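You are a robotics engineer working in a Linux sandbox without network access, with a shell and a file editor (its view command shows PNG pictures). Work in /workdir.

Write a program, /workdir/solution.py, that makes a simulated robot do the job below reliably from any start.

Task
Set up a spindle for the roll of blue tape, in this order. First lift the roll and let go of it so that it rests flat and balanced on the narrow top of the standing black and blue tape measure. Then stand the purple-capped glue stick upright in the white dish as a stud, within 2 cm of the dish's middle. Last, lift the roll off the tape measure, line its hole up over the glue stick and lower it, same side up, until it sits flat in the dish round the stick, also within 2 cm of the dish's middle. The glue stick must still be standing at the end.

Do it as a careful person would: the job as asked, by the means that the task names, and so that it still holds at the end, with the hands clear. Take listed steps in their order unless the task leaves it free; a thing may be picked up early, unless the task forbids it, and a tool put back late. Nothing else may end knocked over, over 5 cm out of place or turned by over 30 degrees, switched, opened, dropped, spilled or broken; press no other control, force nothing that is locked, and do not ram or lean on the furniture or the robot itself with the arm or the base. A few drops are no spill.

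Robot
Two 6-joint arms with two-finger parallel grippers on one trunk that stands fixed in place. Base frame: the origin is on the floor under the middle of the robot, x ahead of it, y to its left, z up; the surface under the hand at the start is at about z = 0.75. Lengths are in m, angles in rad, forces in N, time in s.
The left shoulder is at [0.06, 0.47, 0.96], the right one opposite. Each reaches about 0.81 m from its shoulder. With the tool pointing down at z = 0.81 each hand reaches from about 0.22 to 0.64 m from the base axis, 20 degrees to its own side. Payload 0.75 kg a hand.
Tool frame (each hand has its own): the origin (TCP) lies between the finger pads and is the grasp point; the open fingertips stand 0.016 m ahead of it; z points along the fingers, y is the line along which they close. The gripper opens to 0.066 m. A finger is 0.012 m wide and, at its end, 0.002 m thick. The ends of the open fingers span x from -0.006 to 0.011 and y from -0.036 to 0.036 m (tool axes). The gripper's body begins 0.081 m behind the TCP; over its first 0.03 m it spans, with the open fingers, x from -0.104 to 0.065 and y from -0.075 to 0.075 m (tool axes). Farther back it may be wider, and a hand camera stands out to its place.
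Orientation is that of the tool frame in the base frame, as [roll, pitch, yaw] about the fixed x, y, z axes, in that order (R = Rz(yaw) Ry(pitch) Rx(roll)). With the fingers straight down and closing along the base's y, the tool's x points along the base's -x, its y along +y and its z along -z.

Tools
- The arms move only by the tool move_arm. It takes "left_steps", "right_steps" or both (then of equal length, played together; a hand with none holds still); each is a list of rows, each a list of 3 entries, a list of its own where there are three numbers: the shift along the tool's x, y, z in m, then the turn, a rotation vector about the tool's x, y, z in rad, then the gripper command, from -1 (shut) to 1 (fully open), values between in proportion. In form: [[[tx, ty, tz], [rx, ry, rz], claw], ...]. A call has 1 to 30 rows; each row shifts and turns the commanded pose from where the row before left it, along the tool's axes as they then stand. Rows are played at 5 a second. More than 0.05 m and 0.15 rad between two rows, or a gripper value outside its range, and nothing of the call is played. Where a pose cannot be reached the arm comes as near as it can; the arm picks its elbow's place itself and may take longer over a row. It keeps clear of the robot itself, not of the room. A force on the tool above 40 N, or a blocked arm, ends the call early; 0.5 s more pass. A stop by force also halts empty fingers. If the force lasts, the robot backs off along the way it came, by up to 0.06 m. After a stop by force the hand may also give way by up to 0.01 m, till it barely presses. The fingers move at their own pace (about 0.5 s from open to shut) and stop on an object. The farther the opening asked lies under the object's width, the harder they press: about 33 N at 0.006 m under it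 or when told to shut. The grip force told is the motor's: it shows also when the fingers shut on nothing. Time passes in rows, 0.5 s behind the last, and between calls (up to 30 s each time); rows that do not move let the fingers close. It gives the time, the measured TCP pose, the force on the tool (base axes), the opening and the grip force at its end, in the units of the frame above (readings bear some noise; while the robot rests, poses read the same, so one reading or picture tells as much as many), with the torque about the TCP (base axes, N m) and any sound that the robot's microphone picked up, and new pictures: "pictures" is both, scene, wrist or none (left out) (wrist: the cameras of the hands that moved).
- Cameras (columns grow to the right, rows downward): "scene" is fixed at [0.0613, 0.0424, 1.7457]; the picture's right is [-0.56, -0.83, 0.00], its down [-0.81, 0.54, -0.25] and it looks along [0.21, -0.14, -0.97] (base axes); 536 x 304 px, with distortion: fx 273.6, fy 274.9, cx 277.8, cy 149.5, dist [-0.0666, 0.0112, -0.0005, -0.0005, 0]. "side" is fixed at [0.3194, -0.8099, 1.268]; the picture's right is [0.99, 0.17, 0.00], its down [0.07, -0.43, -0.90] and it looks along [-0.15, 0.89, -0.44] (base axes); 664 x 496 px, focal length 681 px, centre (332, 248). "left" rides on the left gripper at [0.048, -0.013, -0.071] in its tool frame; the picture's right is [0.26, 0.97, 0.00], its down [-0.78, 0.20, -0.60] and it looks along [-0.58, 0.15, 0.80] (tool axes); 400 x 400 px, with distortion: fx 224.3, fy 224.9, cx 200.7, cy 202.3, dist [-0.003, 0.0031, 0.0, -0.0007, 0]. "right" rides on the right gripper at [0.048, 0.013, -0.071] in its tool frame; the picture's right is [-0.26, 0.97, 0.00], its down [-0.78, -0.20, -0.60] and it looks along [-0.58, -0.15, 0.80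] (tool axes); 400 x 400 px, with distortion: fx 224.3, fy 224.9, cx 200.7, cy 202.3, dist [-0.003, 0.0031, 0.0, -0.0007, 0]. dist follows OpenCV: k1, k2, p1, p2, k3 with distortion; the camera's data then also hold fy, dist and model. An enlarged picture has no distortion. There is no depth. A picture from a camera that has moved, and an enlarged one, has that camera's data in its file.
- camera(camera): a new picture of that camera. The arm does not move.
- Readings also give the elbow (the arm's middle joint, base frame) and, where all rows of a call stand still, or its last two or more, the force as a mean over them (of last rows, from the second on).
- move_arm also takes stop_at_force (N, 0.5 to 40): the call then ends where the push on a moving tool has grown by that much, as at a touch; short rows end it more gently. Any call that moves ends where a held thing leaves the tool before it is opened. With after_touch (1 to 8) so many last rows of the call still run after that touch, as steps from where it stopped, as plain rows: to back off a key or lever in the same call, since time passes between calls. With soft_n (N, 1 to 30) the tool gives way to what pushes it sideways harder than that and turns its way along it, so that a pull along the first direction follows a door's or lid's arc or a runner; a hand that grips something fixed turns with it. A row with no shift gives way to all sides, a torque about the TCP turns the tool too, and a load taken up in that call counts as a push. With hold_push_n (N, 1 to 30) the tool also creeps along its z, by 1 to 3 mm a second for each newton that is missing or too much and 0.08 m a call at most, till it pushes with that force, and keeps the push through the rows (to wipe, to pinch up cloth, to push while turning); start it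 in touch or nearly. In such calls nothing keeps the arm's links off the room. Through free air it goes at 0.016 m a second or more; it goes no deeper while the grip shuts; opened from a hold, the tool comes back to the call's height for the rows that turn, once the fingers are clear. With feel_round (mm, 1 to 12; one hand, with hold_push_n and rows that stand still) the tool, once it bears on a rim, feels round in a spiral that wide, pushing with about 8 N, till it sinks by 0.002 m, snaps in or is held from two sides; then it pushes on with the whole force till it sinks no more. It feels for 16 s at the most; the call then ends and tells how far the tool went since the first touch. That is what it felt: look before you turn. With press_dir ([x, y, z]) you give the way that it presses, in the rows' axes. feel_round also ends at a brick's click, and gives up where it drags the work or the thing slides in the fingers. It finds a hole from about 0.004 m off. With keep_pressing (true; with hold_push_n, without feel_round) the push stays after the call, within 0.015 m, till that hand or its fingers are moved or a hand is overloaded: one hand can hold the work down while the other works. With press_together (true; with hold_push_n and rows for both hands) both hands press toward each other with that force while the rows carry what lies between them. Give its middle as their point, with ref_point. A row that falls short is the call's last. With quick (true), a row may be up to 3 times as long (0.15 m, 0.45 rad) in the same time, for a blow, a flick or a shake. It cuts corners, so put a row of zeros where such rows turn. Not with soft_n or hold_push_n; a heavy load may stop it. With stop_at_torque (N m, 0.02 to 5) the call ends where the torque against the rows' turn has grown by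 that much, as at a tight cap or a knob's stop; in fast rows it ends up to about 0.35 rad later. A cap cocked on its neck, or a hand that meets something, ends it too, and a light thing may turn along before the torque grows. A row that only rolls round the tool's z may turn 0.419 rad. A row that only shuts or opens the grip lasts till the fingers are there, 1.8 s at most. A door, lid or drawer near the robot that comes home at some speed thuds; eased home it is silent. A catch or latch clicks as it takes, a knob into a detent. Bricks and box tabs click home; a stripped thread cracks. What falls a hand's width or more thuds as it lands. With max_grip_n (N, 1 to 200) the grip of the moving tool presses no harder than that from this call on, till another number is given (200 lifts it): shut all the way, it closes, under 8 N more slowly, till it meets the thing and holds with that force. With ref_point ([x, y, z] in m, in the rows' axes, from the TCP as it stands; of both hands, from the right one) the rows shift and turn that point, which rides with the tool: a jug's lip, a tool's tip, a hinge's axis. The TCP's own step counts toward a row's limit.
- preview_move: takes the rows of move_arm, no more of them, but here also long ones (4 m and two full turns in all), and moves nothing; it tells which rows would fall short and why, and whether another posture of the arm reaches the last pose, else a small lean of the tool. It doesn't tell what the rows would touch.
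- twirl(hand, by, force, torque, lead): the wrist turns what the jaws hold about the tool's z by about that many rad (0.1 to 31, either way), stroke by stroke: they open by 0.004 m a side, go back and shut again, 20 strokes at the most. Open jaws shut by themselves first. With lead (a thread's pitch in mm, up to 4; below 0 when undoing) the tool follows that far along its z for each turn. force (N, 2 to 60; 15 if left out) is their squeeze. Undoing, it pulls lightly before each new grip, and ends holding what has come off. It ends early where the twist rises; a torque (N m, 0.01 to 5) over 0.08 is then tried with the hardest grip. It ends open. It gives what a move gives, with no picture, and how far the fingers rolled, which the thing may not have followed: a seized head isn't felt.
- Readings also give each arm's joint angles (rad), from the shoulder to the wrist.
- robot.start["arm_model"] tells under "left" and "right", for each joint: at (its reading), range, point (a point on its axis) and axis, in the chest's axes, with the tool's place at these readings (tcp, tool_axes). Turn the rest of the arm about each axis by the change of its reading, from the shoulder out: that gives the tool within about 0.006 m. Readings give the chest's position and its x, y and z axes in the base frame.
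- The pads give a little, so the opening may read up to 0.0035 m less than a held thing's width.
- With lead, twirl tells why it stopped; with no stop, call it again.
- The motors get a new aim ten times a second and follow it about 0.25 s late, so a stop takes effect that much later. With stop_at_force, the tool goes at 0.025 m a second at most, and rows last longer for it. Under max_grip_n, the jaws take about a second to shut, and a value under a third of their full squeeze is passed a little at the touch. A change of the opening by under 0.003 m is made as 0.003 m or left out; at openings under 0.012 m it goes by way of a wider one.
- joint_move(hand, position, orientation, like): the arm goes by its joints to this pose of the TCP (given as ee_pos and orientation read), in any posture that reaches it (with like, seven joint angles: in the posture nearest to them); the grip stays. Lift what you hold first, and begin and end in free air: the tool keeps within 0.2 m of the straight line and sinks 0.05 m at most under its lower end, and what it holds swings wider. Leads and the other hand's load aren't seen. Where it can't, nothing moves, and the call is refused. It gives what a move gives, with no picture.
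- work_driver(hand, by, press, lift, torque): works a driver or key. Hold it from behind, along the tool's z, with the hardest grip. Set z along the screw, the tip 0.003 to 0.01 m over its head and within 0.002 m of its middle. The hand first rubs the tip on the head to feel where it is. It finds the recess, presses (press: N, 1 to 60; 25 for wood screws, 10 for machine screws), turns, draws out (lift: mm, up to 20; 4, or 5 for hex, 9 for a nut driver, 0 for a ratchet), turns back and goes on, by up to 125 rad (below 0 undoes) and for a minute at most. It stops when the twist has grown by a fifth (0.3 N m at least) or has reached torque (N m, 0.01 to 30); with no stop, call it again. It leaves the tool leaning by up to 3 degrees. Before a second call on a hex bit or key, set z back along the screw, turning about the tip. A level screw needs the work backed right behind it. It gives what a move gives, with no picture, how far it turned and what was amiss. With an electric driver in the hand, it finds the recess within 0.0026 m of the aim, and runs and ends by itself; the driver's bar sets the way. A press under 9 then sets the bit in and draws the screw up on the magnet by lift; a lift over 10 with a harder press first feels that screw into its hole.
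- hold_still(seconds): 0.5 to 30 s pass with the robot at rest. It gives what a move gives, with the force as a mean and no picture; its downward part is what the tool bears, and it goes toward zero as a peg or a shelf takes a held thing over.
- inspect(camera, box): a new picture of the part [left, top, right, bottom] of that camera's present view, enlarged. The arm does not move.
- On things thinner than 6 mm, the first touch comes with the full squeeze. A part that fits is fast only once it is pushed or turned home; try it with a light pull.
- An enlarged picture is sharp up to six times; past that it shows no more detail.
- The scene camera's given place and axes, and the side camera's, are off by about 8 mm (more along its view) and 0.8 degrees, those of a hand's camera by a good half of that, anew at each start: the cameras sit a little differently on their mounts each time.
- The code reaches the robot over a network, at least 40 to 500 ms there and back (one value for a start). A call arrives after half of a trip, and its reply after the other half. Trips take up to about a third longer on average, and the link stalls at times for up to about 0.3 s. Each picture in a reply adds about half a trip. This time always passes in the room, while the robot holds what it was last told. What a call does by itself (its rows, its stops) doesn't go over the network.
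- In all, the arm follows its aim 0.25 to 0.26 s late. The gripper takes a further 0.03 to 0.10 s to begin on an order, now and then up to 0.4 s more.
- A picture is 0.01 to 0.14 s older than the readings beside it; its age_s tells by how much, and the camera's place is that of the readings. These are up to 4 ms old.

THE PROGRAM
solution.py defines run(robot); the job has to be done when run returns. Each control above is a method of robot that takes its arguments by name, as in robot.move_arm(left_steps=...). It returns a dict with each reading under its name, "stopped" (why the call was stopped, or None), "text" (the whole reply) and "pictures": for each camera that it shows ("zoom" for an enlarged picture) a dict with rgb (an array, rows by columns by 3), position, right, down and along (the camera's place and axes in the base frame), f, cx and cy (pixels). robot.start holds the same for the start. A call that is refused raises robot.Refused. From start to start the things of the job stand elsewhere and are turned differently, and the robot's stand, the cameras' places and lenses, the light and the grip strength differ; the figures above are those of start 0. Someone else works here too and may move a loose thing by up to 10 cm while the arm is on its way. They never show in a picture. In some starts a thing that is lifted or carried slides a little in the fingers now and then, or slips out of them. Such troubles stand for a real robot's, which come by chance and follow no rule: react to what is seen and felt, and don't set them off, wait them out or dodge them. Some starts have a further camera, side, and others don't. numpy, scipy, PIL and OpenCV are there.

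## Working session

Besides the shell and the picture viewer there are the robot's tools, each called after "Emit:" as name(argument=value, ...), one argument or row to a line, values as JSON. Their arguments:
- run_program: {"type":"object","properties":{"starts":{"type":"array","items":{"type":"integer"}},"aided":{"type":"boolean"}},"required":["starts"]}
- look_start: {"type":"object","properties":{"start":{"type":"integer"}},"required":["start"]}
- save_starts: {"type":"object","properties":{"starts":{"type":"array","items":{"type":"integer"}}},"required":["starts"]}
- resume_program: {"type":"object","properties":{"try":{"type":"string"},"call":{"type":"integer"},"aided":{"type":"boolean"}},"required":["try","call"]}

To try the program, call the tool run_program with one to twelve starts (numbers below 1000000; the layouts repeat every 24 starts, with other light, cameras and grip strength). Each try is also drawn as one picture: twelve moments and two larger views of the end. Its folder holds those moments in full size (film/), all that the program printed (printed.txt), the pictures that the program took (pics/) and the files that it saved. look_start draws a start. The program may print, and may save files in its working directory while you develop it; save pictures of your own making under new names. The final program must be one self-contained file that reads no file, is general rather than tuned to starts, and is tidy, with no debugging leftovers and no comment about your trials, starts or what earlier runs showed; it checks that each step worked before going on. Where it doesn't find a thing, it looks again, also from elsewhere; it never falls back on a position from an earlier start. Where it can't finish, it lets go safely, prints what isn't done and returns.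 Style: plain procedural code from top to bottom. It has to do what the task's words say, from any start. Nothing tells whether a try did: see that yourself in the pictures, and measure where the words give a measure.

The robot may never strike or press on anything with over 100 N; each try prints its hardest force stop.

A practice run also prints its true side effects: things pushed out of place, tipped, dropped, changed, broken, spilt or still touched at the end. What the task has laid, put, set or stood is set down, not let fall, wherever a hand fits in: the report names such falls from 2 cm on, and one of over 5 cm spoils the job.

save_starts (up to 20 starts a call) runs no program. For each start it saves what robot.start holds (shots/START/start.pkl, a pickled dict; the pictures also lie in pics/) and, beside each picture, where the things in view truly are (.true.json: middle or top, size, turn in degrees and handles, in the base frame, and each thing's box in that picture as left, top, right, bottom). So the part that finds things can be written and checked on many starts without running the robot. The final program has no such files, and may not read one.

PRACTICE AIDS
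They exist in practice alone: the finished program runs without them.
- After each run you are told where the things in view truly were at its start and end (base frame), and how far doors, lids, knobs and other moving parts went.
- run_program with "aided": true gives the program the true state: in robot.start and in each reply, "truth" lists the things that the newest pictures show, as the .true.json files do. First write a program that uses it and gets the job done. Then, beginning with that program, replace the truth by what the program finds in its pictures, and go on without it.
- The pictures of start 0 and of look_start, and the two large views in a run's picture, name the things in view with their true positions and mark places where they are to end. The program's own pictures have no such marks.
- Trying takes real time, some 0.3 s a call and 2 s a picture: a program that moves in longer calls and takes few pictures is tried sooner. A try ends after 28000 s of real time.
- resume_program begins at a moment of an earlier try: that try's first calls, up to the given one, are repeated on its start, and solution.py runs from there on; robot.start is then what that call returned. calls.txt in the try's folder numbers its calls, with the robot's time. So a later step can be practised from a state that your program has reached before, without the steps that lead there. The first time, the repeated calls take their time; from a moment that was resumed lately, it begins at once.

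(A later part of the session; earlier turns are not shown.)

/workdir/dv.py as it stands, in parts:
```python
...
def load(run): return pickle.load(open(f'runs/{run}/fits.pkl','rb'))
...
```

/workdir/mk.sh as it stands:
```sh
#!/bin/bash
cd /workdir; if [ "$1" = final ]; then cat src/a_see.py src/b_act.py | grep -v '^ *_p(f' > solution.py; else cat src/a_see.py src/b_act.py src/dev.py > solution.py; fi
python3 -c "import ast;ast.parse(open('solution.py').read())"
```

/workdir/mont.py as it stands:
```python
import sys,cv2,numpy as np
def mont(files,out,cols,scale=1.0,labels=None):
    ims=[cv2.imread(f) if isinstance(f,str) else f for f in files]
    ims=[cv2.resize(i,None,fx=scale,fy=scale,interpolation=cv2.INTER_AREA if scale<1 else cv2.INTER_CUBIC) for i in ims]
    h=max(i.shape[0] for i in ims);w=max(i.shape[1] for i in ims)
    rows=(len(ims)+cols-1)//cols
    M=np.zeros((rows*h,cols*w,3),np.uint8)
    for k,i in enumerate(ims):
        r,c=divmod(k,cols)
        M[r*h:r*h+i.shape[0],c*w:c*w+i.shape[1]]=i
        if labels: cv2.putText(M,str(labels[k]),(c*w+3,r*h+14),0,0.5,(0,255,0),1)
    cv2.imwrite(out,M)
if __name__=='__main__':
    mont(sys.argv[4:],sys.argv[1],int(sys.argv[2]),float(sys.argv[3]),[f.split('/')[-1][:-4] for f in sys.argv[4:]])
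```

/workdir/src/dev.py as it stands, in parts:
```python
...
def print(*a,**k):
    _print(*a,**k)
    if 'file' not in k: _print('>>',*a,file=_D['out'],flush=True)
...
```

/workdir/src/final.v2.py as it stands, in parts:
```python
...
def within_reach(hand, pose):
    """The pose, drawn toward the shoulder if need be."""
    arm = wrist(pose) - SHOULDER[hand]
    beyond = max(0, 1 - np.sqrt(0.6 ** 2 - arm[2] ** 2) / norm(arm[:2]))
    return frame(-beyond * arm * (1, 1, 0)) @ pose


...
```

Emit:
run_program(
  starts=[112,113,114,115,116,117,118,119,120,121,122,123],
)

```text
start 112: the program ran to its end; ended at 355 s after 388 calls; force stops 0; side effects: none; picture: runs/047_start112/film.png
truly, at the start (base frame, m): insulating tape middle [0.351, 0.13, 0.759], turned 96.0 degrees; tape measure middle [0.45, 0.144, 0.783], turned 173.0 degrees; glue stick middle [0.462, -0.123, 0.798], turned -176.0 degrees; trinket dish middle [0.458, -0.039, 0.762], turned -3.0 degrees; scale hook middle [0.531, -0.033, 0.757], turned to -0.1 degrees (shut -100.0, open 100.0); battery lid middle [0.6, -0.034, 0.778], turned to -0.0 degrees (shut 0.0, open 120.0); scale unit button middle [0.648, -0.052, 0.78], slid to -0.0 (shut 0.0, open 0.002); shad lure middle [0.634, 0.181, 0.757], turned -99.0 degrees; scale zero button middle [0.648, -0.035, 0.78], slid to -0.0 (shut 0.0, open 0.002); scale power button middle [0.649, -0.017, 0.78], slid to -0.0 (shut 0.0, open 0.002); spool of fishing line middle [0.427, -0.41, 0.76], turned -90.0 degrees; fish scale middle [0.655, -0.035, 0.764], turned -91.0 degrees; small link pack middle [0.667, 0.116, 0.754], turned -77.0 degrees
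truly, at the end (base frame, m): insulating tape middle [0.461, -0.037, 0.767], turned 101.0 degrees; tape measure middle [0.45, 0.144, 0.783], turned 173.0 degrees; glue stick middle [0.462, -0.037, 0.806], turned -168.0 degrees; trinket dish middle [0.459, -0.038, 0.762], turned -3.0 degrees; spool of fishing line middle [0.427, -0.41, 0.76], turned -90.0 degrees; charging cord middle [0.61, 0.515, 0.755]
truly, parts that move: scale hook turns from -100 (shut) to 100 (open) degrees: -0.1 at the start, -0.1 to -0.1 on the way, -0.1 at the end; battery lid turns from 0 (shut) to 120 (open) degrees: -0 at the start, -0 to -0 on the way, -0 at the end; scale unit button slides from 0 (shut) to 2 (open) mm: -0 at the start, -0 to -0 on the way, -0 at the end; scale zero button slides from 0 (shut) to 2 (open) mm: -0 at the start, -0 to -0 on the way, -0 at the end; scale power button slides from 0 (shut) to 2 (open) mm: -0 at the start, -0 to -0 on the way, -0 at the end; link pack lid turns from 0 (shut) to 170 (open) degrees: -0 at the start, -0 to -0 on the way, -0 at the end; load stem slides from -1 (shut) to 6 (open) mm: -0 at the start, -0 to -0 on the way, -0 at the end; lamp shade turns from -35 (shut) to 50 (open) degrees: -0 at the start, -0 to -0 on the way, -0 at the end
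Setback: the roll is not where it was.
The spindle is set up.

start 113: the program ran to its end; ended at 321 s after 340 calls; force stops 0; side effects: none; picture: runs/047_start113/film.png
truly, at the start (base frame, m): insulating tape middle [0.392, 0.302, 0.759], turned -89.0 degrees; tape measure middle [0.251, 0.345, 0.783], turned 146.0 degrees; glue stick middle [0.317, -0.047, 0.798], turned -19.0 degrees; trinket dish middle [0.373, 0.09, 0.762], turned 75.0 degrees; scale hook middle [0.531, 0.017, 0.757], turned to -0.1 degrees (shut -100.0, open 100.0); spool of fishing line middle [0.365, -0.26, 0.76], turned -90.0 degrees; battery lid middle [0.6, 0.015, 0.778], turned to -0.0 degrees (shut 0.0, open 120.0); charging cord middle [0.61, 0.565, 0.755]; scale power button middle [0.649, 0.032, 0.78], slid to -0.0 (shut 0.0, open 0.002); scale zero button middle [0.648, 0.015, 0.78], slid to -0.0 (shut 0.0, open 0.002); lamp shade middle [0.764, 0.499, 0.999], turned to -0.0 degrees (shut -35.0, open 50.0); scale unit button middle [0.648, -0.003, 0.78], slid to -0.0 (shut 0.0, open 0.002); treble hook middle [0.608, 0.196, 0.757], turned 175.0 degrees; fish scale middle [0.655, 0.015, 0.764], turned -91.0 degrees; earbud middle [0.685, 0.537, 0.756], turned 125.0 degrees; earphone lead middle [0.692, 0.426, 0.751]
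truly, at the end (base frame, m): insulating tape middle [0.373, 0.087, 0.767], turned -117.0 degrees; tape measure middle [0.251, 0.346, 0.783], turned 145.0 degrees; glue stick middle [0.374, 0.087, 0.806], turned -3.0 degrees; trinket dish middle [0.373, 0.09, 0.762], turned 75.0 degrees; spool of fishing line middle [0.365, -0.26, 0.76], turned -90.0 degrees; charging cord middle [0.61, 0.565, 0.755]
truly, parts that move: scale hook turns from -100 (shut) to 100 (open) degrees: -0.1 at the start, -0.1 to -0.1 on the way, -0.1 at the end; battery lid turns from 0 (shut) to 120 (open) degrees: -0 at the start, -0 to -0 on the way, -0 at the end; scale power button slides from 0 (shut) to 2 (open) mm: -0 at the start, -0 to -0 on the way, -0 at the end; scale zero button slides from 0 (shut) to 2 (open) mm: -0 at the start, -0 to -0 on the way, -0 at the end; lamp shade turns from -35 (shut) to 50 (open) degrees: -0 at the start, -0 to -0 on the way, -0 at the end; scale unit button slides from 0 (shut) to 2 (open) mm: -0 at the start, -0 to -0 on the way, -0 at the end; link pack lid turns from 0 (shut) to 170 (open) degrees: -0 at the start, -0 to -0 on the way, -0 at the end; load stem slides from -1 (shut) to 6 (open) mm: -0 at the start, -0 to -0 on the way, -0 at the end
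The spindle is set up.

start 114: the program ran to its end; ended at 549 s after 447 calls; force stops 0; side effects: none; picture: runs/047_start114/film.png
truly, at the start (base frame, m): insulating tape middle [0.48, 0.064, 0.759], turned -102.0 degrees; tape measure middle [0.457, 0.22, 0.783], turned -115.0 degrees; glue stick middle [0.45, -0.307, 0.798], turned 69.0 degrees; trinket dish middle [0.391, -0.13, 0.762], turned 88.0 degrees; scale hook middle [0.581, -0.083, 0.757], turned to -0.1 degrees (shut -100.0, open 100.0); battery lid catch middle [0.636, -0.099, 0.778], turned to -0.0 degrees (shut 0.0, open 30.0); battery lid middle [0.65, -0.085, 0.778], turned to -0.0 degrees (shut 0.0, open 120.0); spool of fishing line middle [0.501, -0.46, 0.76], turned -90.0 degrees; scale unit button middle [0.698, -0.103, 0.78], slid to -0.0 (shut 0.0, open 0.002); scale zero button middle [0.698, -0.085, 0.78], slid to -0.0 (shut 0.0, open 0.002); scale power button middle [0.698, -0.068, 0.78], slid to -0.0 (shut 0.0, open 0.002); fish scale middle [0.705, -0.085, 0.764], turned -91.0 degrees; shad lure middle [0.684, 0.131, 0.757], turned -99.0 degrees
truly, at the end (base frame, m): insulating tape middle [0.389, -0.13, 0.767], turned -134.0 degrees; tape measure middle [0.457, 0.22, 0.783], turned -115.0 degrees; glue stick middle [0.391, -0.13, 0.806], turned 96.0 degrees; trinket dish middle [0.391, -0.13, 0.762], turned 88.0 degrees; spool of fishing line middle [0.501, -0.46, 0.76], turned -90.0 degrees
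truly, parts that move: scale hook turns from -100 (shut) to 100 (open) degrees: -0.1 at the start, -0.1 to -0.1 on the way, -0.1 at the end; battery lid catch turns from 0 (shut) to 30 (open) degrees: -0 at the start, -0 to -0 on the way, -0 at the end; battery lid turns from 0 (shut) to 120 (open) degrees: -0 at the start, -0 to -0 on the way, -0 at the end; scale unit button slides from 0 (shut) to 2 (open) mm: -0 at the start, -0 to -0 on the way, -0 at the end; scale zero button slides from 0 (shut) to 2 (open) mm: -0 at the start, -0 to -0 on the way, -0 at the end; scale power button slides from 0 (shut) to 2 (open) mm: -0 at the start, -0 to -0 on the way, -0 at the end; link pack lid turns from 0 (shut) to 170 (open) degrees: -0 at the start, -0 to -0 on the way, -0 at the end; scale ring turns from -100 (shut) to 100 (open) degrees: 15.1 at the start, 15.1 to 15.1 on the way, 15.1 at the end
The spindle is set up.

start 115: the program ran to its end; ended at 387 s after 427 calls; force stops 0; side effects: none; picture: runs/047_start115/film.png
truly, at the start (base frame, m): insulating tape middle [0.408, -0.034, 0.759], turned -6.0 degrees; tape measure middle [0.301, 0.317, 0.783], turned -72.0 degrees; glue stick middle [0.28, -0.206, 0.798], turned 88.0 degrees; trinket dish middle [0.416, -0.227, 0.762], turned -35.0 degrees; spool of fishing line middle [0.365, -0.417, 0.76], turned -90.0 degrees; scale hook middle [0.531, 0.017, 0.757], turned to -0.1 degrees (shut -100.0, open 100.0); battery lid middle [0.6, 0.016, 0.778], turned to -0.0 degrees (shut 0.0, open 120.0); treble hook middle [0.608, 0.196, 0.757], turned 175.0 degrees; scale power button middle [0.649, 0.033, 0.78], slid to -0.0 (shut 0.0, open 0.002); treble hook middle [0.6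, 0.246, 0.757], turned 170.0 degrees; scale zero button middle [0.648, 0.015, 0.78], slid to -0.0 (shut 0.0, open 0.002); scale unit button middle [0.648, -0.002, 0.78], slid to -0.0 (shut 0.0, open 0.002); fish scale middle [0.655, 0.015, 0.764], turned -91.0 degrees; shad lure middle [0.634, 0.231, 0.757], turned -99.0 degrees; mouse pad middle [0.709, -0.144, 0.751], turned -90.0 degrees; small link pack middle [0.667, 0.166, 0.754], turned -77.0 degrees
truly, at the end (base frame, m): insulating tape middle [0.416, -0.226, 0.767], turned -50.0 degrees; tape measure middle [0.3, 0.317, 0.783], turned -72.0 degrees; glue stick middle [0.416, -0.226, 0.806], turned 70.0 degrees; trinket dish middle [0.416, -0.227, 0.762], turned -35.0 degrees; spool of fishing line middle [0.365, -0.417, 0.76], turned -90.0 degrees; charging cord middle [0.61, 0.565, 0.755]
truly, parts that move: scale hook turns from -100 (shut) to 100 (open) degrees: -0.1 at the start, -0.1 to -0.1 on the way, -0.1 at the end; battery lid turns from 0 (shut) to 120 (open) degrees: -0 at the start, -0 to -0 on the way, -0 at the end; scale power button slides from 0 (shut) to 2 (open) mm: -0 at the start, -0 to -0 on the way, -0 at the end; scale zero button slides from 0 (shut) to 2 (open) mm: -0 at the start, -0 to -0 on the way, -0 at the end; scale unit button slides from 0 (shut) to 2 (open) mm: -0 at the start, -0 to -0 on the way, -0 at the end; link pack lid turns from 0 (shut) to 170 (open) degrees: -0 at the start, -0 to -0 on the way, -0 at the end; scale ring turns from -100 (shut) to 100 (open) degrees: 15.1 at the start, 15.1 to 15.1 on the way, 15.1 at the end; load stem slides from -1 (shut) to 6 (open) mm: -0 at the start, -0 to -0 on the way, -0 at the end
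The spindle is set up.

start 116: the program ran to its end; ended at 379 s after 413 calls; force stops 0; side effects: none; picture: runs/047_start116/film.png
truly, at the start (base frame, m): insulating tape middle [0.337, 0.263, 0.759], turned 156.0 degrees; tape measure middle [0.441, 0.218, 0.783], turned 166.0 degrees; glue stick middle [0.307, -0.167, 0.798], turned -116.0 degrees; trinket dish middle [0.328, 0.094, 0.762], turned -62.0 degrees; scale hook middle [0.531, 0.017, 0.757], turned to -0.1 degrees (shut -100.0, open 100.0); scale ring middle [0.557, 0.016, 0.764], turned to 15.1 degrees (shut -100.0, open 100.0); battery lid middle [0.6, 0.015, 0.778], turned to -0.0 degrees (shut 0.0, open 120.0); spool of fishing line middle [0.394, -0.36, 0.76], turned -90.0 degrees; treble hook middle [0.6, 0.246, 0.757], turned 170.0 degrees; treble hook middle [0.608, 0.196, 0.757], turned 175.0 degrees; scale unit button middle [0.648, -0.003, 0.78], slid to -0.0 (shut 0.0, open 0.002); scale zero button middle [0.648, 0.015, 0.78], slid to -0.0 (shut 0.0, open 0.002); scale power button middle [0.649, 0.032, 0.78], slid to -0.0 (shut 0.0, open 0.002); shad lure middle [0.634, 0.231, 0.757], turned -99.0 degrees; fish scale middle [0.655, 0.015, 0.764], turned -91.0 degrees; lamp shade middle [0.764, 0.499, 0.999], turned to -0.0 degrees (shut -35.0, open 50.0)
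truly, at the end (base frame, m): insulating tape middle [0.332, 0.097, 0.767], turned 142.0 degrees; tape measure middle [0.441, 0.218, 0.783], turned 166.0 degrees; glue stick middle [0.33, 0.098, 0.806], turned -89.0 degrees; trinket dish middle [0.328, 0.094, 0.762], turned -62.0 degrees; spool of fishing line middle [0.394, -0.36, 0.76], turned -90.0 degrees; charging cord middle [0.61, 0.565, 0.755]
truly, parts that move: scale hook turns from -100 (shut) to 100 (open) degrees: -0.1 at the start, -0.1 to -0.1 on the way, -0.1 at the end; scale ring turns from -100 (shut) to 100 (open) degrees: 15.1 at the start, 15.1 to 15.1 on the way, 15.1 at the end; battery lid turns from 0 (shut) to 120 (open) degrees: -0 at the start, -0 to -0 on the way, -0 at the end; scale unit button slides from 0 (shut) to 2 (open) mm: -0 at the start, -0 to -0 on the way, -0 at the end; scale zero button slides from 0 (shut) to 2 (open) mm: -0 at the start, -0 to -0 on the way, -0 at the end; scale power button slides from 0 (shut) to 2 (open) mm: -0 at the start, -0 to -0 on the way, -0 at the end; lamp shade turns from -35 (shut) to 50 (open) degrees: -0 at the start, -0 to -0 on the way, -0 at the end; link pack lid turns from 0 (shut) to 170 (open) degrees: -0 at the start, -0 to -0 on the way, -0 at the end
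Setback: the hand does not line up.
The spindle is set up.

start 117: the program ran to its end; ended at 362 s after 357 calls; force stops 0; side effects: none; picture: runs/047_start117/film.png
truly, at the start (base frame, m): insulating tape middle [0.492, -0.021, 0.759], turned 18.0 degrees; tape measure middle [0.36, 0.113, 0.783], turned 176.0 degrees; glue stick middle [0.483, -0.317, 0.798], turned 92.0 degrees; trinket dish middle [0.371, -0.149, 0.762], turned -175.0 degrees; spool of fishing line middle [0.415, -0.47, 0.76], turned -90.0 degrees; scale hook middle [0.581, -0.033, 0.757], turned to -0.1 degrees (shut -100.0, open 100.0); battery lid catch middle [0.636, -0.049, 0.778], turned to -0.0 degrees (shut 0.0, open 30.0)
truly, at the end (base frame, m): insulating tape middle [0.368, -0.148, 0.767], turned 10.0 degrees; tape measure middle [0.36, 0.113, 0.783], turned 176.0 degrees; glue stick middle [0.369, -0.148, 0.806], turned 119.0 degrees; trinket dish middle [0.37, -0.148, 0.762], turned -174.0 degrees; spool of fishing line middle [0.415, -0.47, 0.76], turned -90.0 degrees
truly, parts that move: scale hook turns from -100 (shut) to 100 (open) degrees: -0.1 at the start, -0.1 to -0.1 on the way, -0.1 at the end; battery lid catch turns from 0 (shut) to 30 (open) degrees: -0 at the start, -0 to -0 on the way, -0 at the end; battery lid turns from 0 (shut) to 120 (open) degrees: -0 at the start, -0 to -0 on the way, -0 at the end; scale zero button slides from 0 (shut) to 2 (open) mm: -0 at the start, -0 to -0 on the way, -0 at the end; scale unit button slides from 0 (shut) to 2 (open) mm: -0 at the start, -0 to -0 on the way, -0 at the end; scale power button slides from 0 (shut) to 2 (open) mm: -0 at the start, -0 to -0 on the way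, -0 at the end; link pack lid turns from 0 (shut) to 170 (open) degrees: -0 at the start, -0 to -0 on the way, -0 at the end; scale ring turns from -100 (shut) to 100 (open) degrees: 15.1 at the start, 15.1 to 15.1 on the way, 15.1 at the end
The spindle is set up.

start 118: the program ran to its end; ended at 348 s after 330 calls; force stops 0; side effects: none; picture: runs/047_start118/film.png
truly, at the start (base frame, m): insulating tape middle [0.308, -0.036, 0.759], turned 88.0 degrees; tape measure middle [0.297, 0.061, 0.783], turned 6.0 degrees; glue stick middle [0.391, -0.448, 0.798], turned 24.0 degrees; trinket dish middle [0.284, -0.357, 0.762], turned -111.0 degrees; scale hook middle [0.481, -0.033, 0.757], turned to -0.1 degrees (shut -100.0, open 100.0); battery lid middle [0.55, -0.035, 0.778], turned to -0.0 degrees (shut 0.0, open 120.0); spool of fishing line middle [0.315, -0.561, 0.76], turned -90.0 degrees; scale power button middle [0.598, -0.018, 0.78], slid to -0.0 (shut 0.0, open 0.002); scale zero button middle [0.598, -0.035, 0.78], slid to -0.0 (shut 0.0, open 0.002); scale unit button middle [0.598, -0.053, 0.78], slid to -0.0 (shut 0.0, open 0.002); treble hook middle [0.558, 0.146, 0.757], turned 175.0 degrees; fish scale middle [0.605, -0.035, 0.764], turned -91.0 degrees; treble hook middle [0.55, 0.196, 0.757], turned 170.0 degrees; shad lure middle [0.584, 0.181, 0.757], turned -99.0 degrees; small link pack middle [0.617, 0.115, 0.754], turned -77.0 degrees; pliers middle [0.692, -0.552, 0.758], turned -82.0 degrees
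truly, at the end (base frame, m): insulating tape middle [0.282, -0.354, 0.767], turned 34.0 degrees; tape measure middle [0.297, 0.061, 0.783], turned 6.0 degrees; glue stick middle [0.285, -0.356, 0.806], turned 40.0 degrees; trinket dish middle [0.284, -0.357, 0.762], turned -111.0 degrees; spool of fishing line middle [0.315, -0.561, 0.76], turned -90.0 degrees; charging cord middle [0.56, 0.515, 0.755]; lamp shade middle [0.714, 0.449, 0.999], turned to -0.0 degrees (shut -35.0, open 50.0); large firm cushion middle [0.646, 0.694, 0.8], turned -90.0 degrees; lamp cord middle [0.621, 0.645, 0.784]; earbud middle [0.635, 0.487, 0.756], turned 125.0 degrees
truly, parts that move: scale hook turns from -100 (shut) to 100 (open) degrees: -0.1 at the start, -0.1 to -0.1 on the way, -0.1 at the end; battery lid turns from 0 (shut) to 120 (open) degrees: -0 at the start, -0 to -0 on the way, -0 at the end; scale power button slides from 0 (shut) to 2 (open) mm: -0 at the start, -0 to -0 on the way, -0 at the end; scale zero button slides from 0 (shut) to 2 (open) mm: -0 at the start, -0 to -0 on the way, -0 at the end; scale unit button slides from 0 (shut) to 2 (open) mm: -0 at the start, -0 to -0 on the way, -0 at the end; link pack lid turns from 0 (shut) to 170 (open) degrees: -0 at the start, -0 to -0 on the way, -0 at the end; lamp shade turns from -35 (shut) to 50 (open) degrees: -0 at the start, -0 to -0 on the way, -0 at the end; scale ring turns from -100 (shut) to 100 (open) degrees: 15.1 at the start, 15.1 to 15.1 on the way, 15.1 at the end
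The spindle is set up.

start 119: the program ran to its end; ended at 316 s after 371 calls; force stops 0; side effects: none; picture: runs/047_start119/film.png
truly, at the start (base frame, m): insulating tape middle [0.342, 0.193, 0.759], turned -148.0 degrees; tape measure middle [0.246, 0.283, 0.783], turned 4.0 degrees; glue stick middle [0.304, -0.28, 0.798], turned 171.0 degrees; trinket dish middle [0.31, -0.072, 0.762], turned -116.0 degrees; spool of fishing line middle [0.365, -0.379, 0.76], turned -90.0 degrees; scale hook middle [0.531, -0.033, 0.757], turned to -0.1 degrees (shut -100.0, open 100.0); shad lure middle [0.634, 0.181, 0.757], turned -99.0 degrees; battery lid middle [0.6, -0.035, 0.778], turned to -0.0 degrees (shut 0.0, open 120.0); small link pack middle [0.667, 0.115, 0.754], turned -77.0 degrees; scale unit button middle [0.648, -0.053, 0.78], slid to -0.0 (shut 0.0, open 0.002); scale zero button middle [0.648, -0.035, 0.78], slid to -0.0 (shut 0.0, open 0.002); link pack lid middle [0.703, 0.121, 0.76], turned to -0.0 degrees (shut 0.0, open 170.0); fish scale middle [0.655, -0.035, 0.764], turned -91.0 degrees; perch lure middle [0.721, 0.266, 0.757], turned -81.0 degrees
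truly, at the end (base frame, m): insulating tape middle [0.309, -0.071, 0.767], turned -169.0 degrees; tape measure middle [0.245, 0.283, 0.783], turned 4.0 degrees; glue stick middle [0.31, -0.071, 0.806], turned -173.0 degrees; trinket dish middle [0.31, -0.072, 0.762], turned -116.0 degrees; spool of fishing line middle [0.365, -0.379, 0.76], turned -90.0 degrees; charging cord middle [0.61, 0.515, 0.755]
truly, parts that move: scale hook turns from -100 (shut) to 100 (open) degrees: -0.1 at the start, -0.1 to -0.1 on the way, -0.1 at the end; battery lid turns from 0 (shut) to 120 (open) degrees: -0 at the start, -0 to -0 on the way, -0 at the end; scale unit button slides from 0 (shut) to 2 (open) mm: -0 at the start, -0 to -0 on the way, -0 at the end; scale zero button slides from 0 (shut) to 2 (open) mm: -0 at the start, -0 to -0 on the way, -0 at the end; link pack lid turns from 0 (shut) to 170 (open) degrees: -0 at the start, -0 to -0 on the way, -0 at the end; scale power button slides from 0 (shut) to 2 (open) mm: -0 at the start, -0 to -0 on the way, -0 at the end; load stem slides from -1 (shut) to 6 (open) mm: -0 at the start, -0 to -0 on the way, -0 at the end; scale ring turns from -100 (shut) to 100 (open) degrees: 15.1 at the start, 15.1 to 15.1 on the way, 15.1 at the end
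Setback: the roll is not where it was.
The spindle is set up.

start 120: the program ran to its end; ended at 546 s after 493 calls; force stops 0; side effects: none; picture: runs/047_start120/film.png
truly, at the start (base frame, m): insulating tape middle [0.335, 0.004, 0.759], turned -46.0 degrees; tape measure middle [0.316, 0.229, 0.783], turned -155.0 degrees; glue stick middle [0.28, -0.277, 0.798], turned 60.0 degrees; trinket dish middle [0.346, -0.149, 0.762], turned -112.0 degrees; spool of fishing line middle [0.365, -0.361, 0.76], turned -90.0 degrees; scale hook middle [0.531, -0.083, 0.757], turned to -0.1 degrees (shut -100.0, open 100.0); battery lid middle [0.6, -0.085, 0.778], turned to -0.0 degrees (shut 0.0, open 120.0); scale unit button middle [0.648, -0.103, 0.78], slid to -0.0 (shut 0.0, open 0.002); scale zero button middle [0.648, -0.085, 0.78], slid to -0.0 (shut 0.0, open 0.002); scale power button middle [0.648, -0.068, 0.78], slid to -0.0 (shut 0.0, open 0.002); fish scale middle [0.655, -0.085, 0.764], turned -91.0 degrees
truly, at the end (base frame, m): insulating tape middle [0.345, -0.147, 0.767], turned -71.0 degrees; tape measure middle [0.316, 0.23, 0.783], turned -155.0 degrees; glue stick middle [0.347, -0.147, 0.806], turned 65.0 degrees; trinket dish middle [0.346, -0.149, 0.762], turned -112.0 degrees; spool of fishing line middle [0.365, -0.361, 0.76], turned -90.0 degrees; charging cord middle [0.61, 0.465, 0.755]; large firm cushion middle [0.696, 0.644, 0.8], turned -90.0 degrees
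truly, parts that move: scale hook turns from -100 (shut) to 100 (open) degrees: -0.1 at the start, -0.1 to -0.1 on the way, -0.1 at the end; battery lid turns from 0 (shut) to 120 (open) degrees: -0 at the start, -0 to -0 on the way, -0 at the end; scale unit button slides from 0 (shut) to 2 (open) mm: -0 at the start, -0 to -0 on the way, -0 at the end; scale zero button slides from 0 (shut) to 2 (open) mm: -0 at the start, -0 to -0 on the way, -0 at the end; scale power button slides from 0 (shut) to 2 (open) mm: -0 at the start, -0 to -0 on the way, -0 at the end; link pack lid turns from 0 (shut) to 170 (open) degrees: -0 at the start, -0 to -0 on the way, -0 at the end; load stem slides from -1 (shut) to 6 (open) mm: -0 at the start, -0 to -0 on the way, -0 at the end; battery lid catch turns from 0 (shut) to 30 (open) degrees: -0 at the start, -0 to -0 on the way, -0 at the end
Setback: the roll is not where it was.
The spindle is set up.

start 121: the program ran to its end; ended at 415 s after 450 calls; force stops 0; side effects: none; picture: runs/047_start121/film.png
truly, at the start (base frame, m): insulating tape middle [0.325, -0.122, 0.759], turned -164.0 degrees; tape measure middle [0.42, 0.124, 0.783], turned 1.0 degrees; glue stick middle [0.402, -0.278, 0.798], turned -79.0 degrees; trinket dish middle [0.461, -0.161, 0.762], turned -146.0 degrees; spool of fishing line middle [0.365, -0.478, 0.76], turned -90.0 degrees; scale hook middle [0.531, -0.033, 0.757], turned to -0.1 degrees (shut -100.0, open 100.0); battery lid catch middle [0.586, -0.049, 0.778], turned to -0.0 degrees (shut 0.0, open 30.0); battery lid middle [0.6, -0.034, 0.778], turned to -0.0 degrees (shut 0.0, open 120.0); mouse pad middle [0.709, -0.194, 0.751], turned -90.0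 degrees; pliers middle [0.743, -0.552, 0.758], turned -82.0 degrees; computer mouse middle [0.728, -0.173, 0.771], turned -80.0 degrees; scale power button middle [0.649, -0.017, 0.78], slid to -0.0 (shut 0.0, open 0.002); scale zero button middle [0.648, -0.035, 0.78], slid to -0.0 (shut 0.0, open 0.002); scale unit button middle [0.648, -0.052, 0.78], slid to -0.0 (shut 0.0, open 0.002); tackle box catch middle [0.802, -0.54, 0.779], turned to -0.0 degrees (shut 0.0, open 30.0)
truly, at the end (base frame, m): insulating tape middle [0.461, -0.162, 0.767], turned -178.0 degrees; tape measure middle [0.42, 0.124, 0.783], turned 1.0 degrees; glue stick middle [0.461, -0.161, 0.806], turned -66.0 degrees; trinket dish middle [0.461, -0.161, 0.762], turned -146.0 degrees; spool of fishing line middle [0.365, -0.478, 0.76], turned -90.0 degrees; charging cord middle [0.61, 0.515, 0.755]
truly, parts that move: scale hook turns from -100 (shut) to 100 (open) degrees: -0.1 at the start, -0.1 to -0.1 on the way, -0.1 at the end; battery lid catch turns from 0 (shut) to 30 (open) degrees: -0 at the start, -0 to -0 on the way, -0 at the end; battery lid turns from 0 (shut) to 120 (open) degrees: -0 at the start, -0 to -0 on the way, -0 at the end; scale power button slides from 0 (shut) to 2 (open) mm: -0 at the start, -0 to -0 on the way, -0 at the end; scale zero button slides from 0 (shut) to 2 (open) mm: -0 at the start, -0 to -0 on the way, -0 at the end; scale unit button slides from 0 (shut) to 2 (open) mm: -0 at the start, -0 to -0 on the way, -0 at the end; tackle box catch turns from 0 (shut) to 30 (open) degrees: -0 at the start, -0 to -0 on the way, -0 at the end; scale ring turns from -100 (shut) to 100 (open) degrees: 15.1 at the start, 15.1 to 15.1 on the way,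 15.1 at the end
The spindle is set up.

start 122: the program ran to its end; ended at 432 s after 458 calls; force stops 1, the hardest at 40 N; side effects: none; picture: runs/047_start122/film.png
truly, at the start (base frame, m): insulating tape middle [0.427, 0.001, 0.759], turned 150.0 degrees; tape measure middle [0.41, 0.286, 0.783], turned 142.0 degrees; glue stick middle [0.321, -0.338, 0.798], turned -123.0 degrees; trinket dish middle [0.321, -0.175, 0.762], turned 123.0 degrees; spool of fishing line middle [0.365, -0.466, 0.76], turned -90.0 degrees; scale hook middle [0.531, 0.017, 0.757], turned to -0.1 degrees (shut -100.0, open 100.0); scale ring middle [0.557, 0.016, 0.764], turned to 15.1 degrees (shut -100.0, open 100.0); load stem middle [0.568, 0.016, 0.764], slid to -0.0 (shut -0.001, open 0.006); battery lid middle [0.6, 0.015, 0.778], turned to -0.0 degrees (shut 0.0, open 120.0)
truly, at the end (base frame, m): insulating tape middle [0.322, -0.177, 0.767], turned 118.0 degrees; tape measure middle [0.41, 0.286, 0.783], turned 142.0 degrees; glue stick middle [0.32, -0.176, 0.806], turned -103.0 degrees; trinket dish middle [0.321, -0.175, 0.762], turned 123.0 degrees; spool of fishing line middle [0.365, -0.466, 0.76], turned -90.0 degrees; charging cord middle [0.61, 0.565, 0.755]
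truly, parts that move: scale hook turns from -100 (shut) to 100 (open) degrees: -0.1 at the start, -0.1 to -0.1 on the way, -0.1 at the end; scale ring turns from -100 (shut) to 100 (open) degrees: 15.1 at the start, 15.1 to 15.1 on the way, 15.1 at the end; load stem slides from -1 (shut) to 6 (open) mm: -0 at the start, -0 to -0 on the way, -0 at the end; battery lid turns from 0 (shut) to 120 (open) degrees: -0 at the start, -0 to -0 on the way, -0 at the end; scale zero button slides from 0 (shut) to 2 (open) mm: -0 at the start, -0 to -0 on the way, -0 at the end; scale unit button slides from 0 (shut) to 2 (open) mm: -0 at the start, -0 to -0 on the way, -0 at the end; scale power button slides from 0 (shut) to 2 (open) mm: -0 at the start, -0 to -0 on the way, -0 at the end; link pack lid turns from 0 (shut) to 170 (open) degrees: -0 at the start, -0 to -0 on the way, -0 at the end
The spindle is set up.

start 123: the program ran to its end; ended at 503 s after 457 calls; force stops 0; side effects: none; picture: runs/047_start123/film.png
truly, at the start (base frame, m): insulating tape middle [0.363, -0.04, 0.759], turned -160.0 degrees; tape measure middle [0.41, 0.144, 0.783], turned 14.0 degrees; glue stick middle [0.428, -0.423, 0.798], turned -95.0 degrees; trinket dish middle [0.384, -0.168, 0.762], turned 118.0 degrees; spool of fishing line middle [0.365, -0.512, 0.76], turned -90.0 degrees; scale hook middle [0.531, 0.017, 0.757], turned to -0.1 degrees (shut -100.0, open 100.0); battery lid middle [0.6, 0.015, 0.778], turned to -0.0 degrees (shut 0.0, open 120.0)
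truly, at the end (base frame, m): insulating tape middle [0.382, -0.17, 0.767], turned 167.0 degrees; tape measure middle [0.41, 0.144, 0.783], turned 14.0 degrees; glue stick middle [0.382, -0.17, 0.806], turned -60.0 degrees; trinket dish middle [0.384, -0.168, 0.762], turned 118.0 degrees; spool of fishing line middle [0.365, -0.512, 0.76], turned -90.0 degrees; laptop charger middle [0.275, 0.84, 0.8], turned -90.0 degrees; charging cord middle [0.61, 0.565, 0.755]
truly, parts that move: scale hook turns from -100 (shut) to 100 (open) degrees: -0.1 at the start, -0.1 to -0.1 on the way, -0.1 at the end; battery lid turns from 0 (shut) to 120 (open) degrees: -0 at the start, -0 to -0 on the way, -0 at the end; scale unit button slides from 0 (shut) to 2 (open) mm: -0 at the start, -0 to -0 on the way, -0 at the end; scale zero button slides from 0 (shut) to 2 (open) mm: -0 at the start, -0 to -0 on the way, -0 at the end; scale power button slides from 0 (shut) to 2 (open) mm: -0 at the start, -0 to -0 on the way, -0 at the end; link pack lid turns from 0 (shut) to 170 (open) degrees: -0 at the start, -0 to -0 on the way, -0 at the end; scale ring turns from -100 (shut) to 100 (open) degrees: 15.1 at the start, 15.1 to 15.1 on the way, 15.1 at the end; load stem slides from -1 (shut) to 6 (open) mm: -0 at the start, -0 to -0 on the way, -0 at the end
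The spindle is set up.
```

```bash
cd /workdir && cat > chk.py <<'E'
import sys,glob,json,re,numpy as np,cv2
from mont import mont
def rows(run):
    out=[]
    for f in sorted(glob.glob(f'{run}/pics/*_zoom.png'),key=lambda f:int(f.split('/')[-1].split('_')[0])):
        j=json.load(open(f[:-3]+'json'))
        if j['position'][2]>1.5 and j['f']<450: out.append((f,j))
    return out
tiles=[];labels=[];R=[(r,rows(r)) for r in sorted(glob.glob(sys.argv[1]))][int(sys.argv[2]):int(sys.argv[3])]
n=max(len(x) for _,x in R)
for r,x in R:
    for k in range(n):
        if k>=len(x): tiles.append(np.zeros((10,10,3),np.uint8));labels.append('');continue
        f,j=x[k];im=cv2.imread(f)
        # rectify the table: y from .45 (left) to -.55, x from .56 (top) to .19
        A=np.array([j['right'],j['down'],j['along']]);P=np.array(j['position'])
        X,Y=np.meshgrid(np.linspace(.54,.2,102),np.linspace(.42,-.5,276),indexing='ij')
        c=(np.stack([X,Y,X*0+.78],-1)-P)@A.T
        u=(j['f']*c[...,0]/c[...,2]+j['cx']).astype(np.float32);v=(j['f']*c[...,1]/c[...,2]+j['cy']).astype(np.float32)
        t=cv2.remap(im,u,v,cv2.INTER_CUBIC);t=(255*(t/255)**.75).astype(np.uint8)
        tiles.append(t);labels.append(f"{r.split('start')[1]}:{f.split('/')[-1][:3]}")
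mont(tiles,'v/a.png',n,1.0,labels);print(n,cv2.imread('v/a.png').shape)
E
python3 chk.py 'runs/047*' 0 12
```

```text
6 (1224, 1656, 3)
```

View /workdir/v/a.png

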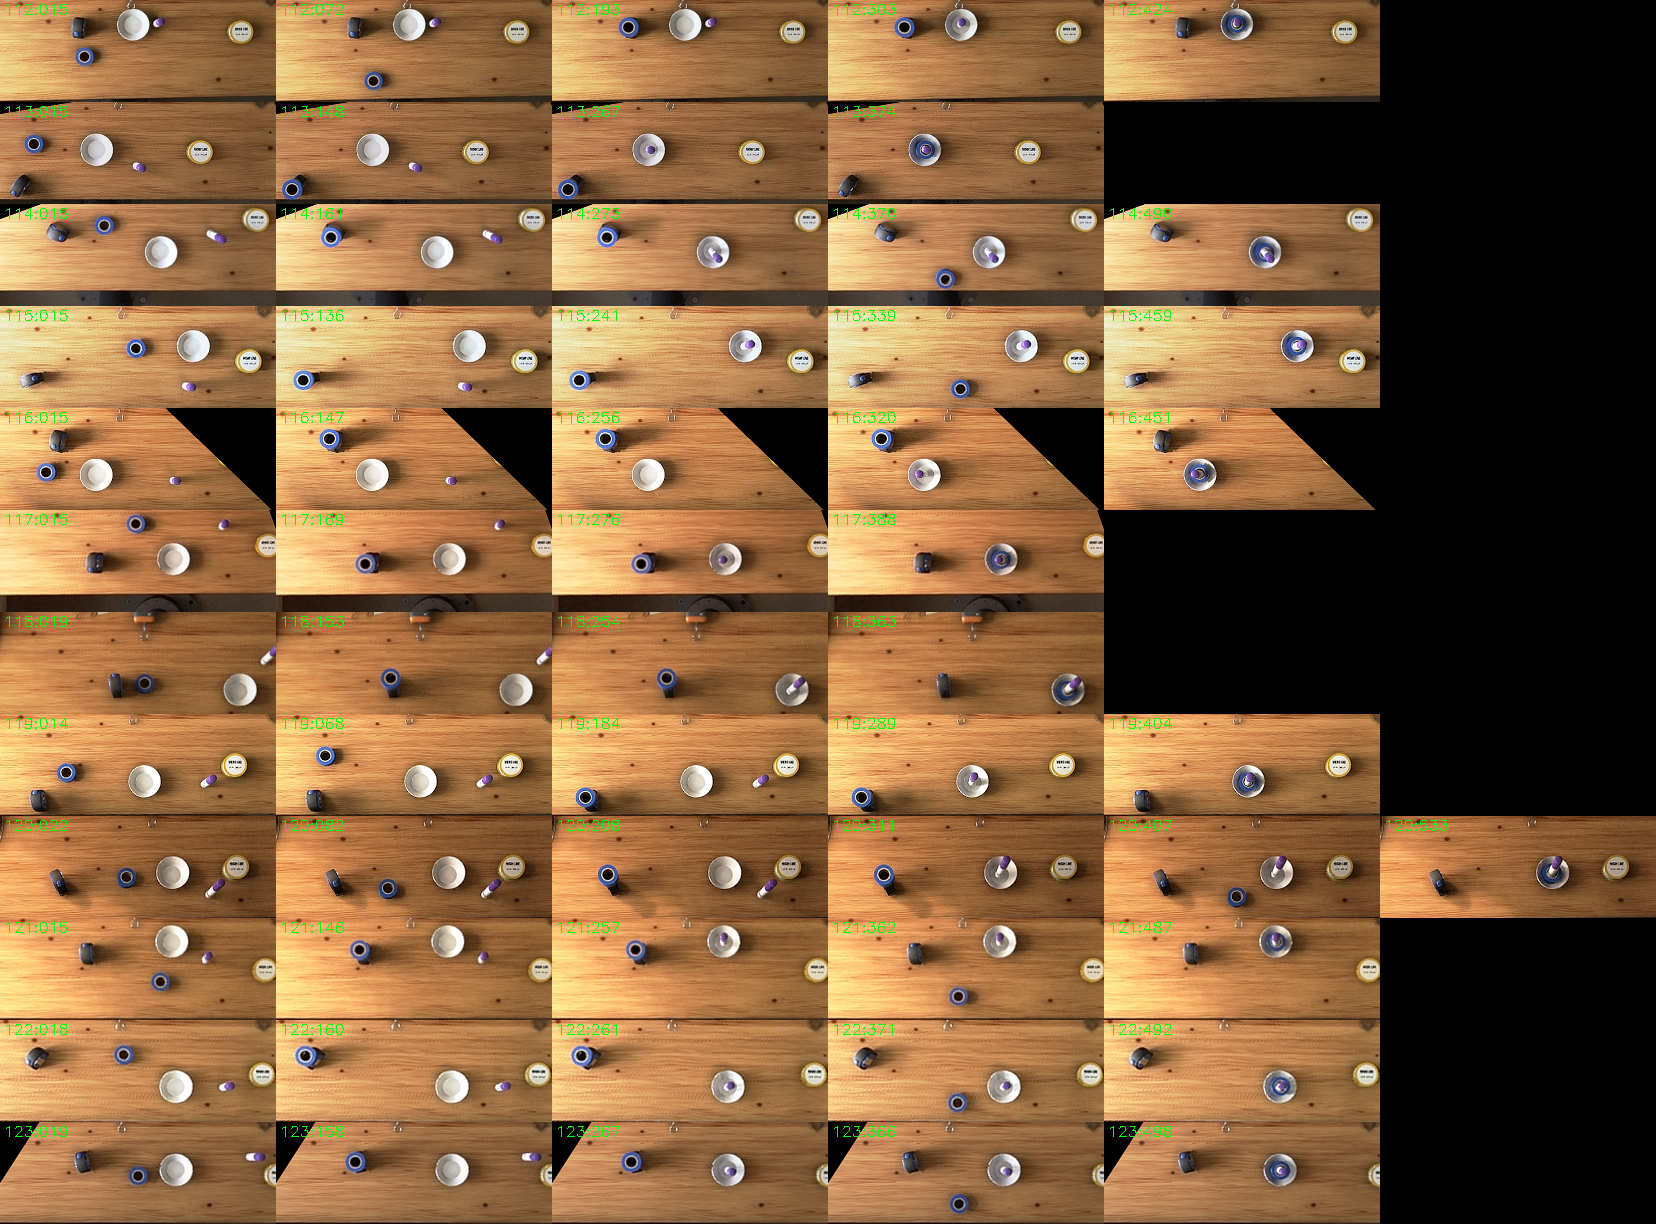

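```bash
cd /workdir && awk '{d=$2-p; p=$2; printf "%s:%s%.1f ", $1, substr($4,1,1), d}' runs/047_start122/calls.txt | sed -E 's/[0-9]+:i[0-9.]+ /i /g; s/( i)+ / i /g' | fold -w 220; python3 - <<'E'
import glob,json,re
for f in sorted(glob.glob('runs/047_start122/pics/*zoom.png'),key=lambda f:int(f.split('/')[-1].split('_')[0])):
    n=int(f.split('/')[-1].split('_')[0]);j=json.load(open(f[:-3]+'json'))
    if j['f']<230: print(n,[round(x*1000) for x in j.get('position',[])],end=' | ')
E
```

```text
1:m2.4 2:m3.0 3:m1.2 i 5:m1.3 6:m2.5 7:m2.4 8:m1.3 i 10:m1.0 11:m1.5 i 13:m2.0 14:m2.4 i 21:m5.7 i 24:m1.7 i 28:m2.5 i 32:m1.3 33:m2.8 34:m0.9 i 38:m1.9 39:m3.9 i 42:m1.5 43:m1.2 44:m1.3 45:m1.2 46:m0.9 i 48:m1.4 i 50:m1
.0 51:m0.8 52:m0.9 53:m0.8 54:m0.9 55:m0.8 56:m0.9 57:m1.2 58:m0.9 59:m0.8 60:m0.9 61:m0.9 62:m1.4 i 64:m1.1 65:m0.8 66:m0.9 67:m0.8 68:m0.9 69:m0.8 70:m0.9 71:m0.8 72:m0.9 73:m0.8 74:m0.9 75:m0.8 76:m0.9 77:m0.8 78:m1.0
 79:m0.8 80:m0.9 81:m0.8 82:m1.5 83:m1.4 84:m1.5 85:m1.5 86:m1.4 87:m1.2 i 89:m4.4 i 93:m3.0 i 95:m1.4 i 98:m1.2 99:m0.8 100:m0.9 i 103:m1.3 i 106:m1.1 i 109:m1.0 110:m0.9 111:m0.8 112:m0.9 i 114:m1.1 115:m0.8 116:m1.3 1
17:m1.2 118:m1.5 119:m0.8 120:m0.9 121:m0.9 122:m0.9 123:m0.8 124:m0.9 125:m0.8 126:m0.9 127:m0.8 128:m0.9 129:m0.8 130:m0.9 131:m0.8 132:m0.9 133:m1.4 134:m1.5 i 136:m3.2 i 143:m2.7 i 146:m1.4 147:m1.1 i 149:m1.4 i 151:
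m1.0 152:m0.9 153:m1.2 154:m1.3 155:m1.2 156:m1.3 157:m1.2 158:m0.9 159:m0.8 160:m0.9 161:m0.8 162:m1.9 i 164:m1.0 165:m0.9 166:m0.8 167:m0.9 168:m0.8 169:m0.9 170:m0.8 171:m0.9 172:m0.8 173:m0.9 174:m0.8 175:m0.9 176:m1
.4 177:m1.5 178:m1.4 179:m1.5 180:m1.4 i 182:m2.6 i 186:m1.9 i 188:m1.1 189:m1.4 190:m1.2 191:m1.3 192:m1.0 i 195:m1.1 i 198:m1.2 i 201:m1.0 i 204:m1.0 205:m0.9 206:m0.8 207:m0.9 208:m0.8 209:m1.3 210:m1.2 211:m2.3 212:m
0.8 213:m0.9 214:m0.8 215:m0.9 216:m0.9 217:m0.8 218:m0.9 219:m0.8 220:m0.9 221:m0.8 222:m0.9 223:m0.8 224:m0.9 225:m1.4 226:m1.5 227:m1.4 i 229:m3.8 i 236:m3.2 i 242:m1.5 243:m1.2 244:m1.3 245:m1.0 i 247:m1.4 i 249:m1.0
 250:m0.9 251:m1.2 252:m1.3 253:m0.9 254:m0.8 255:m0.8 256:m1.5 i 258:m1.1 259:m0.8 260:m0.9 261:m0.8 262:m0.9 263:m0.8 264:m1.0 265:m0.8 266:m0.9 267:m0.8 268:m0.9 269:m0.8 270:m0.9 271:m0.8 272:m0.9 273:m1.5 274:m1.5 i
 276:m3.7 277:m1.2 278:m1.3 279:m1.2 280:m1.3 281:m1.0 i 283:m1.0 i 285:m1.0 i 287:m1.0 288:m0.9 i 290:m1.0 291:m0.9 292:m0.8 293:m1.0 294:m0.8 295:m0.9 296:m0.8 297:m0.9 298:m0.8 299:m0.9 300:m0.8 301:m0.9 302:m1.2 303:
m1.3 304:m2.3 305:m0.8 306:m0.9 307:m0.8 308:m0.9 309:m0.8 310:m0.9 311:m0.8 312:m0.9 313:m0.8 314:m0.9 315:m0.8 316:m0.9 317:m0.9 318:m0.8 319:m0.8 320:m0.9 321:m0.9 322:m0.8 323:m0.9 324:m0.8 325:m0.9 326:m1.4 327:m1.5
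 328:m1.4 329:m1.5 330:m1.2 i 332:m5.2 i 338:m5.4 i 341:m1.1 i 345:m2.1 i 349:m2.2 i 352:m1.4 353:m1.3 354:m1.2 355:m1.1 i 357:m1.4 358:m0.9 i 360:m1.1 361:m0.8 362:m1.3 363:m0.8 364:m0.9 365:m0.8 366:m0.9 367:m0.8 368:m
0.9 369:m0.8 370:m1.5 i 372:m1.0 373:m0.9 374:m0.8 375:m0.9 376:m0.9 377:m0.8 378:m0.9 379:m0.8 380:m0.9 381:m0.8 382:m0.9 383:m0.8 384:m0.9 385:m0.8 386:m0.9 387:m1.4 388:m1.5 389:m1.4 390:m1.5 391:m1.4 392:m1.3 i 394:m
1.8 i 398:m2.6 i 400:m1.6 401:m0.9 i 404:m1.2 405:m0.9 406:m0.8 i 409:m1.1 i 412:m1.2 i 415:m1.0 416:m1.2 417:m1.3 418:m1.2 419:m1.3 420:m1.3 421:m1.2 422:m1.3 423:m1.2 424:m0.9 425:m1.2 426:m1.3 427:m2.3 428:m0.8 429:m0
.9 430:m0.8 431:m0.9 432:m0.8 433:m0.9 434:m0.8 435:m0.9 436:m0.8 437:m0.9 438:m0.8 439:m0.9 440:m0.8 441:m1.5 442:m1.4 443:m1.5 444:m1.5 445:m1.2 i 447:m4.1 i 18 [270, -88, 1738] | 27 [375, 59, 941] | 30 [386, 39, 965] | 35 [385, 16, 951] | 42 [406, -14, 948] | 48 [378, 52, 936] | 108 [336, 443, 1003] | 160 [270, -88, 1738] | 167 [268, -348, 1003] | 212 [220, -171, 1062] | 261 [270, -88, 1738] | 269 [353, 305, 1025] | 371 [270, -88, 1738] | 378 [238, -56, 961] | 381 [251, -40, 964] | 385 [275, -45, 966] | 389 [235, -51, 951] | 438 [236, -104, 1053] | 492 [270, -88, 1738] | 
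```

```bash
cd /workdir && cat > solution.py <<'E'
def run(robot):
    s=robot.start
    print(s.get('stopped'))
    print({k:s[k] for k in s if k.endswith(('ee_pos','orientation','wrist_force','joint angles','elbow'))})
E
```

```text
(no output)
```

Emit:
resume_program(
  try="047_start122",
  call=33,
)

```text
start 122: the program ran to its end; ended at 39 s after 0 calls; force stops 1, the hardest at 40 N; side effects: none; picture: runs/048_start122/film.png
truly, at the start (base frame, m): insulating tape middle [0.427, 0.001, 0.759], turned 150.0 degrees; tape measure middle [0.41, 0.286, 0.783], turned 142.0 degrees; glue stick middle [0.321, -0.338, 0.798], turned -123.0 degrees; trinket dish middle [0.321, -0.175, 0.762], turned 123.0 degrees; spool of fishing line middle [0.365, -0.466, 0.76], turned -90.0 degrees; scale hook middle [0.531, 0.017, 0.757], turned to -0.1 degrees (shut -100.0, open 100.0); scale ring middle [0.557, 0.016, 0.764], turned to 15.1 degrees (shut -100.0, open 100.0); load stem middle [0.568, 0.016, 0.764], slid to -0.0 (shut -0.001, open 0.006); battery lid middle [0.6, 0.015, 0.778], turned to -0.0 degrees (shut 0.0, open 120.0)
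truly, at the end (base frame, m): insulating tape middle [0.427, 0.001, 0.759], turned 150.0 degrees; tape measure middle [0.41, 0.286, 0.783], turned 142.0 degrees; glue stick middle [0.321, -0.338, 0.798], turned -123.0 degrees; trinket dish middle [0.321, -0.175, 0.762], turned 123.0 degrees; scale hook middle [0.531, 0.017, 0.757], turned to -0.1 degrees (shut -100.0, open 100.0); scale ring middle [0.557, 0.016, 0.764], turned to 15.1 degrees (shut -100.0, open 100.0); load stem middle [0.568, 0.016, 0.764], slid to -0.0 (shut -0.001, open 0.006); battery lid middle [0.6, 0.015, 0.778], turned to -0.0 degrees (shut 0.0, open 120.0); scale zero button middle [0.648, 0.015, 0.78], slid to -0.0 (shut 0.0, open 0.002); scale power button middle [0.649, 0.032, 0.78], slid to -0.0 (shut 0.0, open 0.002); scale unit button middle [0.648, -0.003, 0.78], slid to -0.0 (shut 0.0, open 0.002); fish scale middle [0.655, 0.015, 0.764], turned -91.0 degrees; spool of fishing line middle [0.365, -0.466, 0.76], turned -90.0 degrees; small link pack middle [0.667, 0.165, 0.754], turned -77.0 degrees; shad lure middle [0.634, 0.231, 0.757], turned -99.0 degrees; link pack lid middle [0.703, 0.171, 0.76], turned to -0.0 degrees (shut 0.0, open 170.0)
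truly, parts that move: scale hook turns from -100 (shut) to 100 (open) degrees: -0.1 at the start, -0.1 to -0.1 on the way, -0.1 at the end; scale ring turns from -100 (shut) to 100 (open) degrees: 15.1 at the start, 15.1 to 15.1 on the way, 15.1 at the end; load stem slides from -1 (shut) to 6 (open) mm: -0 at the start, -0 to -0 on the way, -0 at the end; battery lid turns from 0 (shut) to 120 (open) degrees: -0 at the start, -0 to -0 on the way, -0 at the end; scale zero button slides from 0 (shut) to 2 (open) mm: -0 at the start, -0 to -0 on the way, -0 at the end; scale unit button slides from 0 (shut) to 2 (open) mm: -0 at the start, -0 to -0 on the way, -0 at the end; scale power button slides from 0 (shut) to 2 (open) mm: -0 at the start, -0 to -0 on the way, -0 at the end; link pack lid turns from 0 (shut) to 170 (open) degrees: -0 at the start, -0 to -0 on the way, -0 at the end
stopped in row 9 (left hand): the force on the tool passed its limit at 40 N (the readings are from after the stop); the commanded pose is now the measured one
{'left_ee_pos': [0.4355, 0.0251, 0.8719], 'left_orientation': [3.109, -0.003, -2.555], 'left_wrist_force': [-10.0, 12.3, -3.2], 'left_joint angles': [0.869, 1.044, 0.0, 0.487, 0.0, 1.644, 1.456], 'left_elbow': [0.2469, 0.2491, 1.06], 'right_ee_pos': [0.298, -0.4963, 1.0258], 'right_orientation': [3.127, -0.021, 3.136], 'right_wrist_force': [-2.7, 1.0, -2.3], 'right_joint angles': [-0.12, -0.374, 0.0, 2.063, 0.012, 1.475, -0.117], 'right_elbow': [0.007, -0.4639, 1.2609]}
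```

```bash
cd /workdir && sed -i 's/np.sqrt(0.6 \*\* 2 - arm\[2\] \*\* 2)/np.sqrt(0.585 ** 2 - arm[2] ** 2)/' src/b_act.py && ./mk.sh final && cp solution.py src/final.v3.py && diff src/final.v2.py solution.py
```

```text
438c438
<     beyond = max(0, 1 - np.sqrt(0.6 ** 2 - arm[2] ** 2) / norm(arm[:2]))
---
>     beyond = max(0, 1 - np.sqrt(0.585 ** 2 - arm[2] ** 2) / norm(arm[:2]))
```

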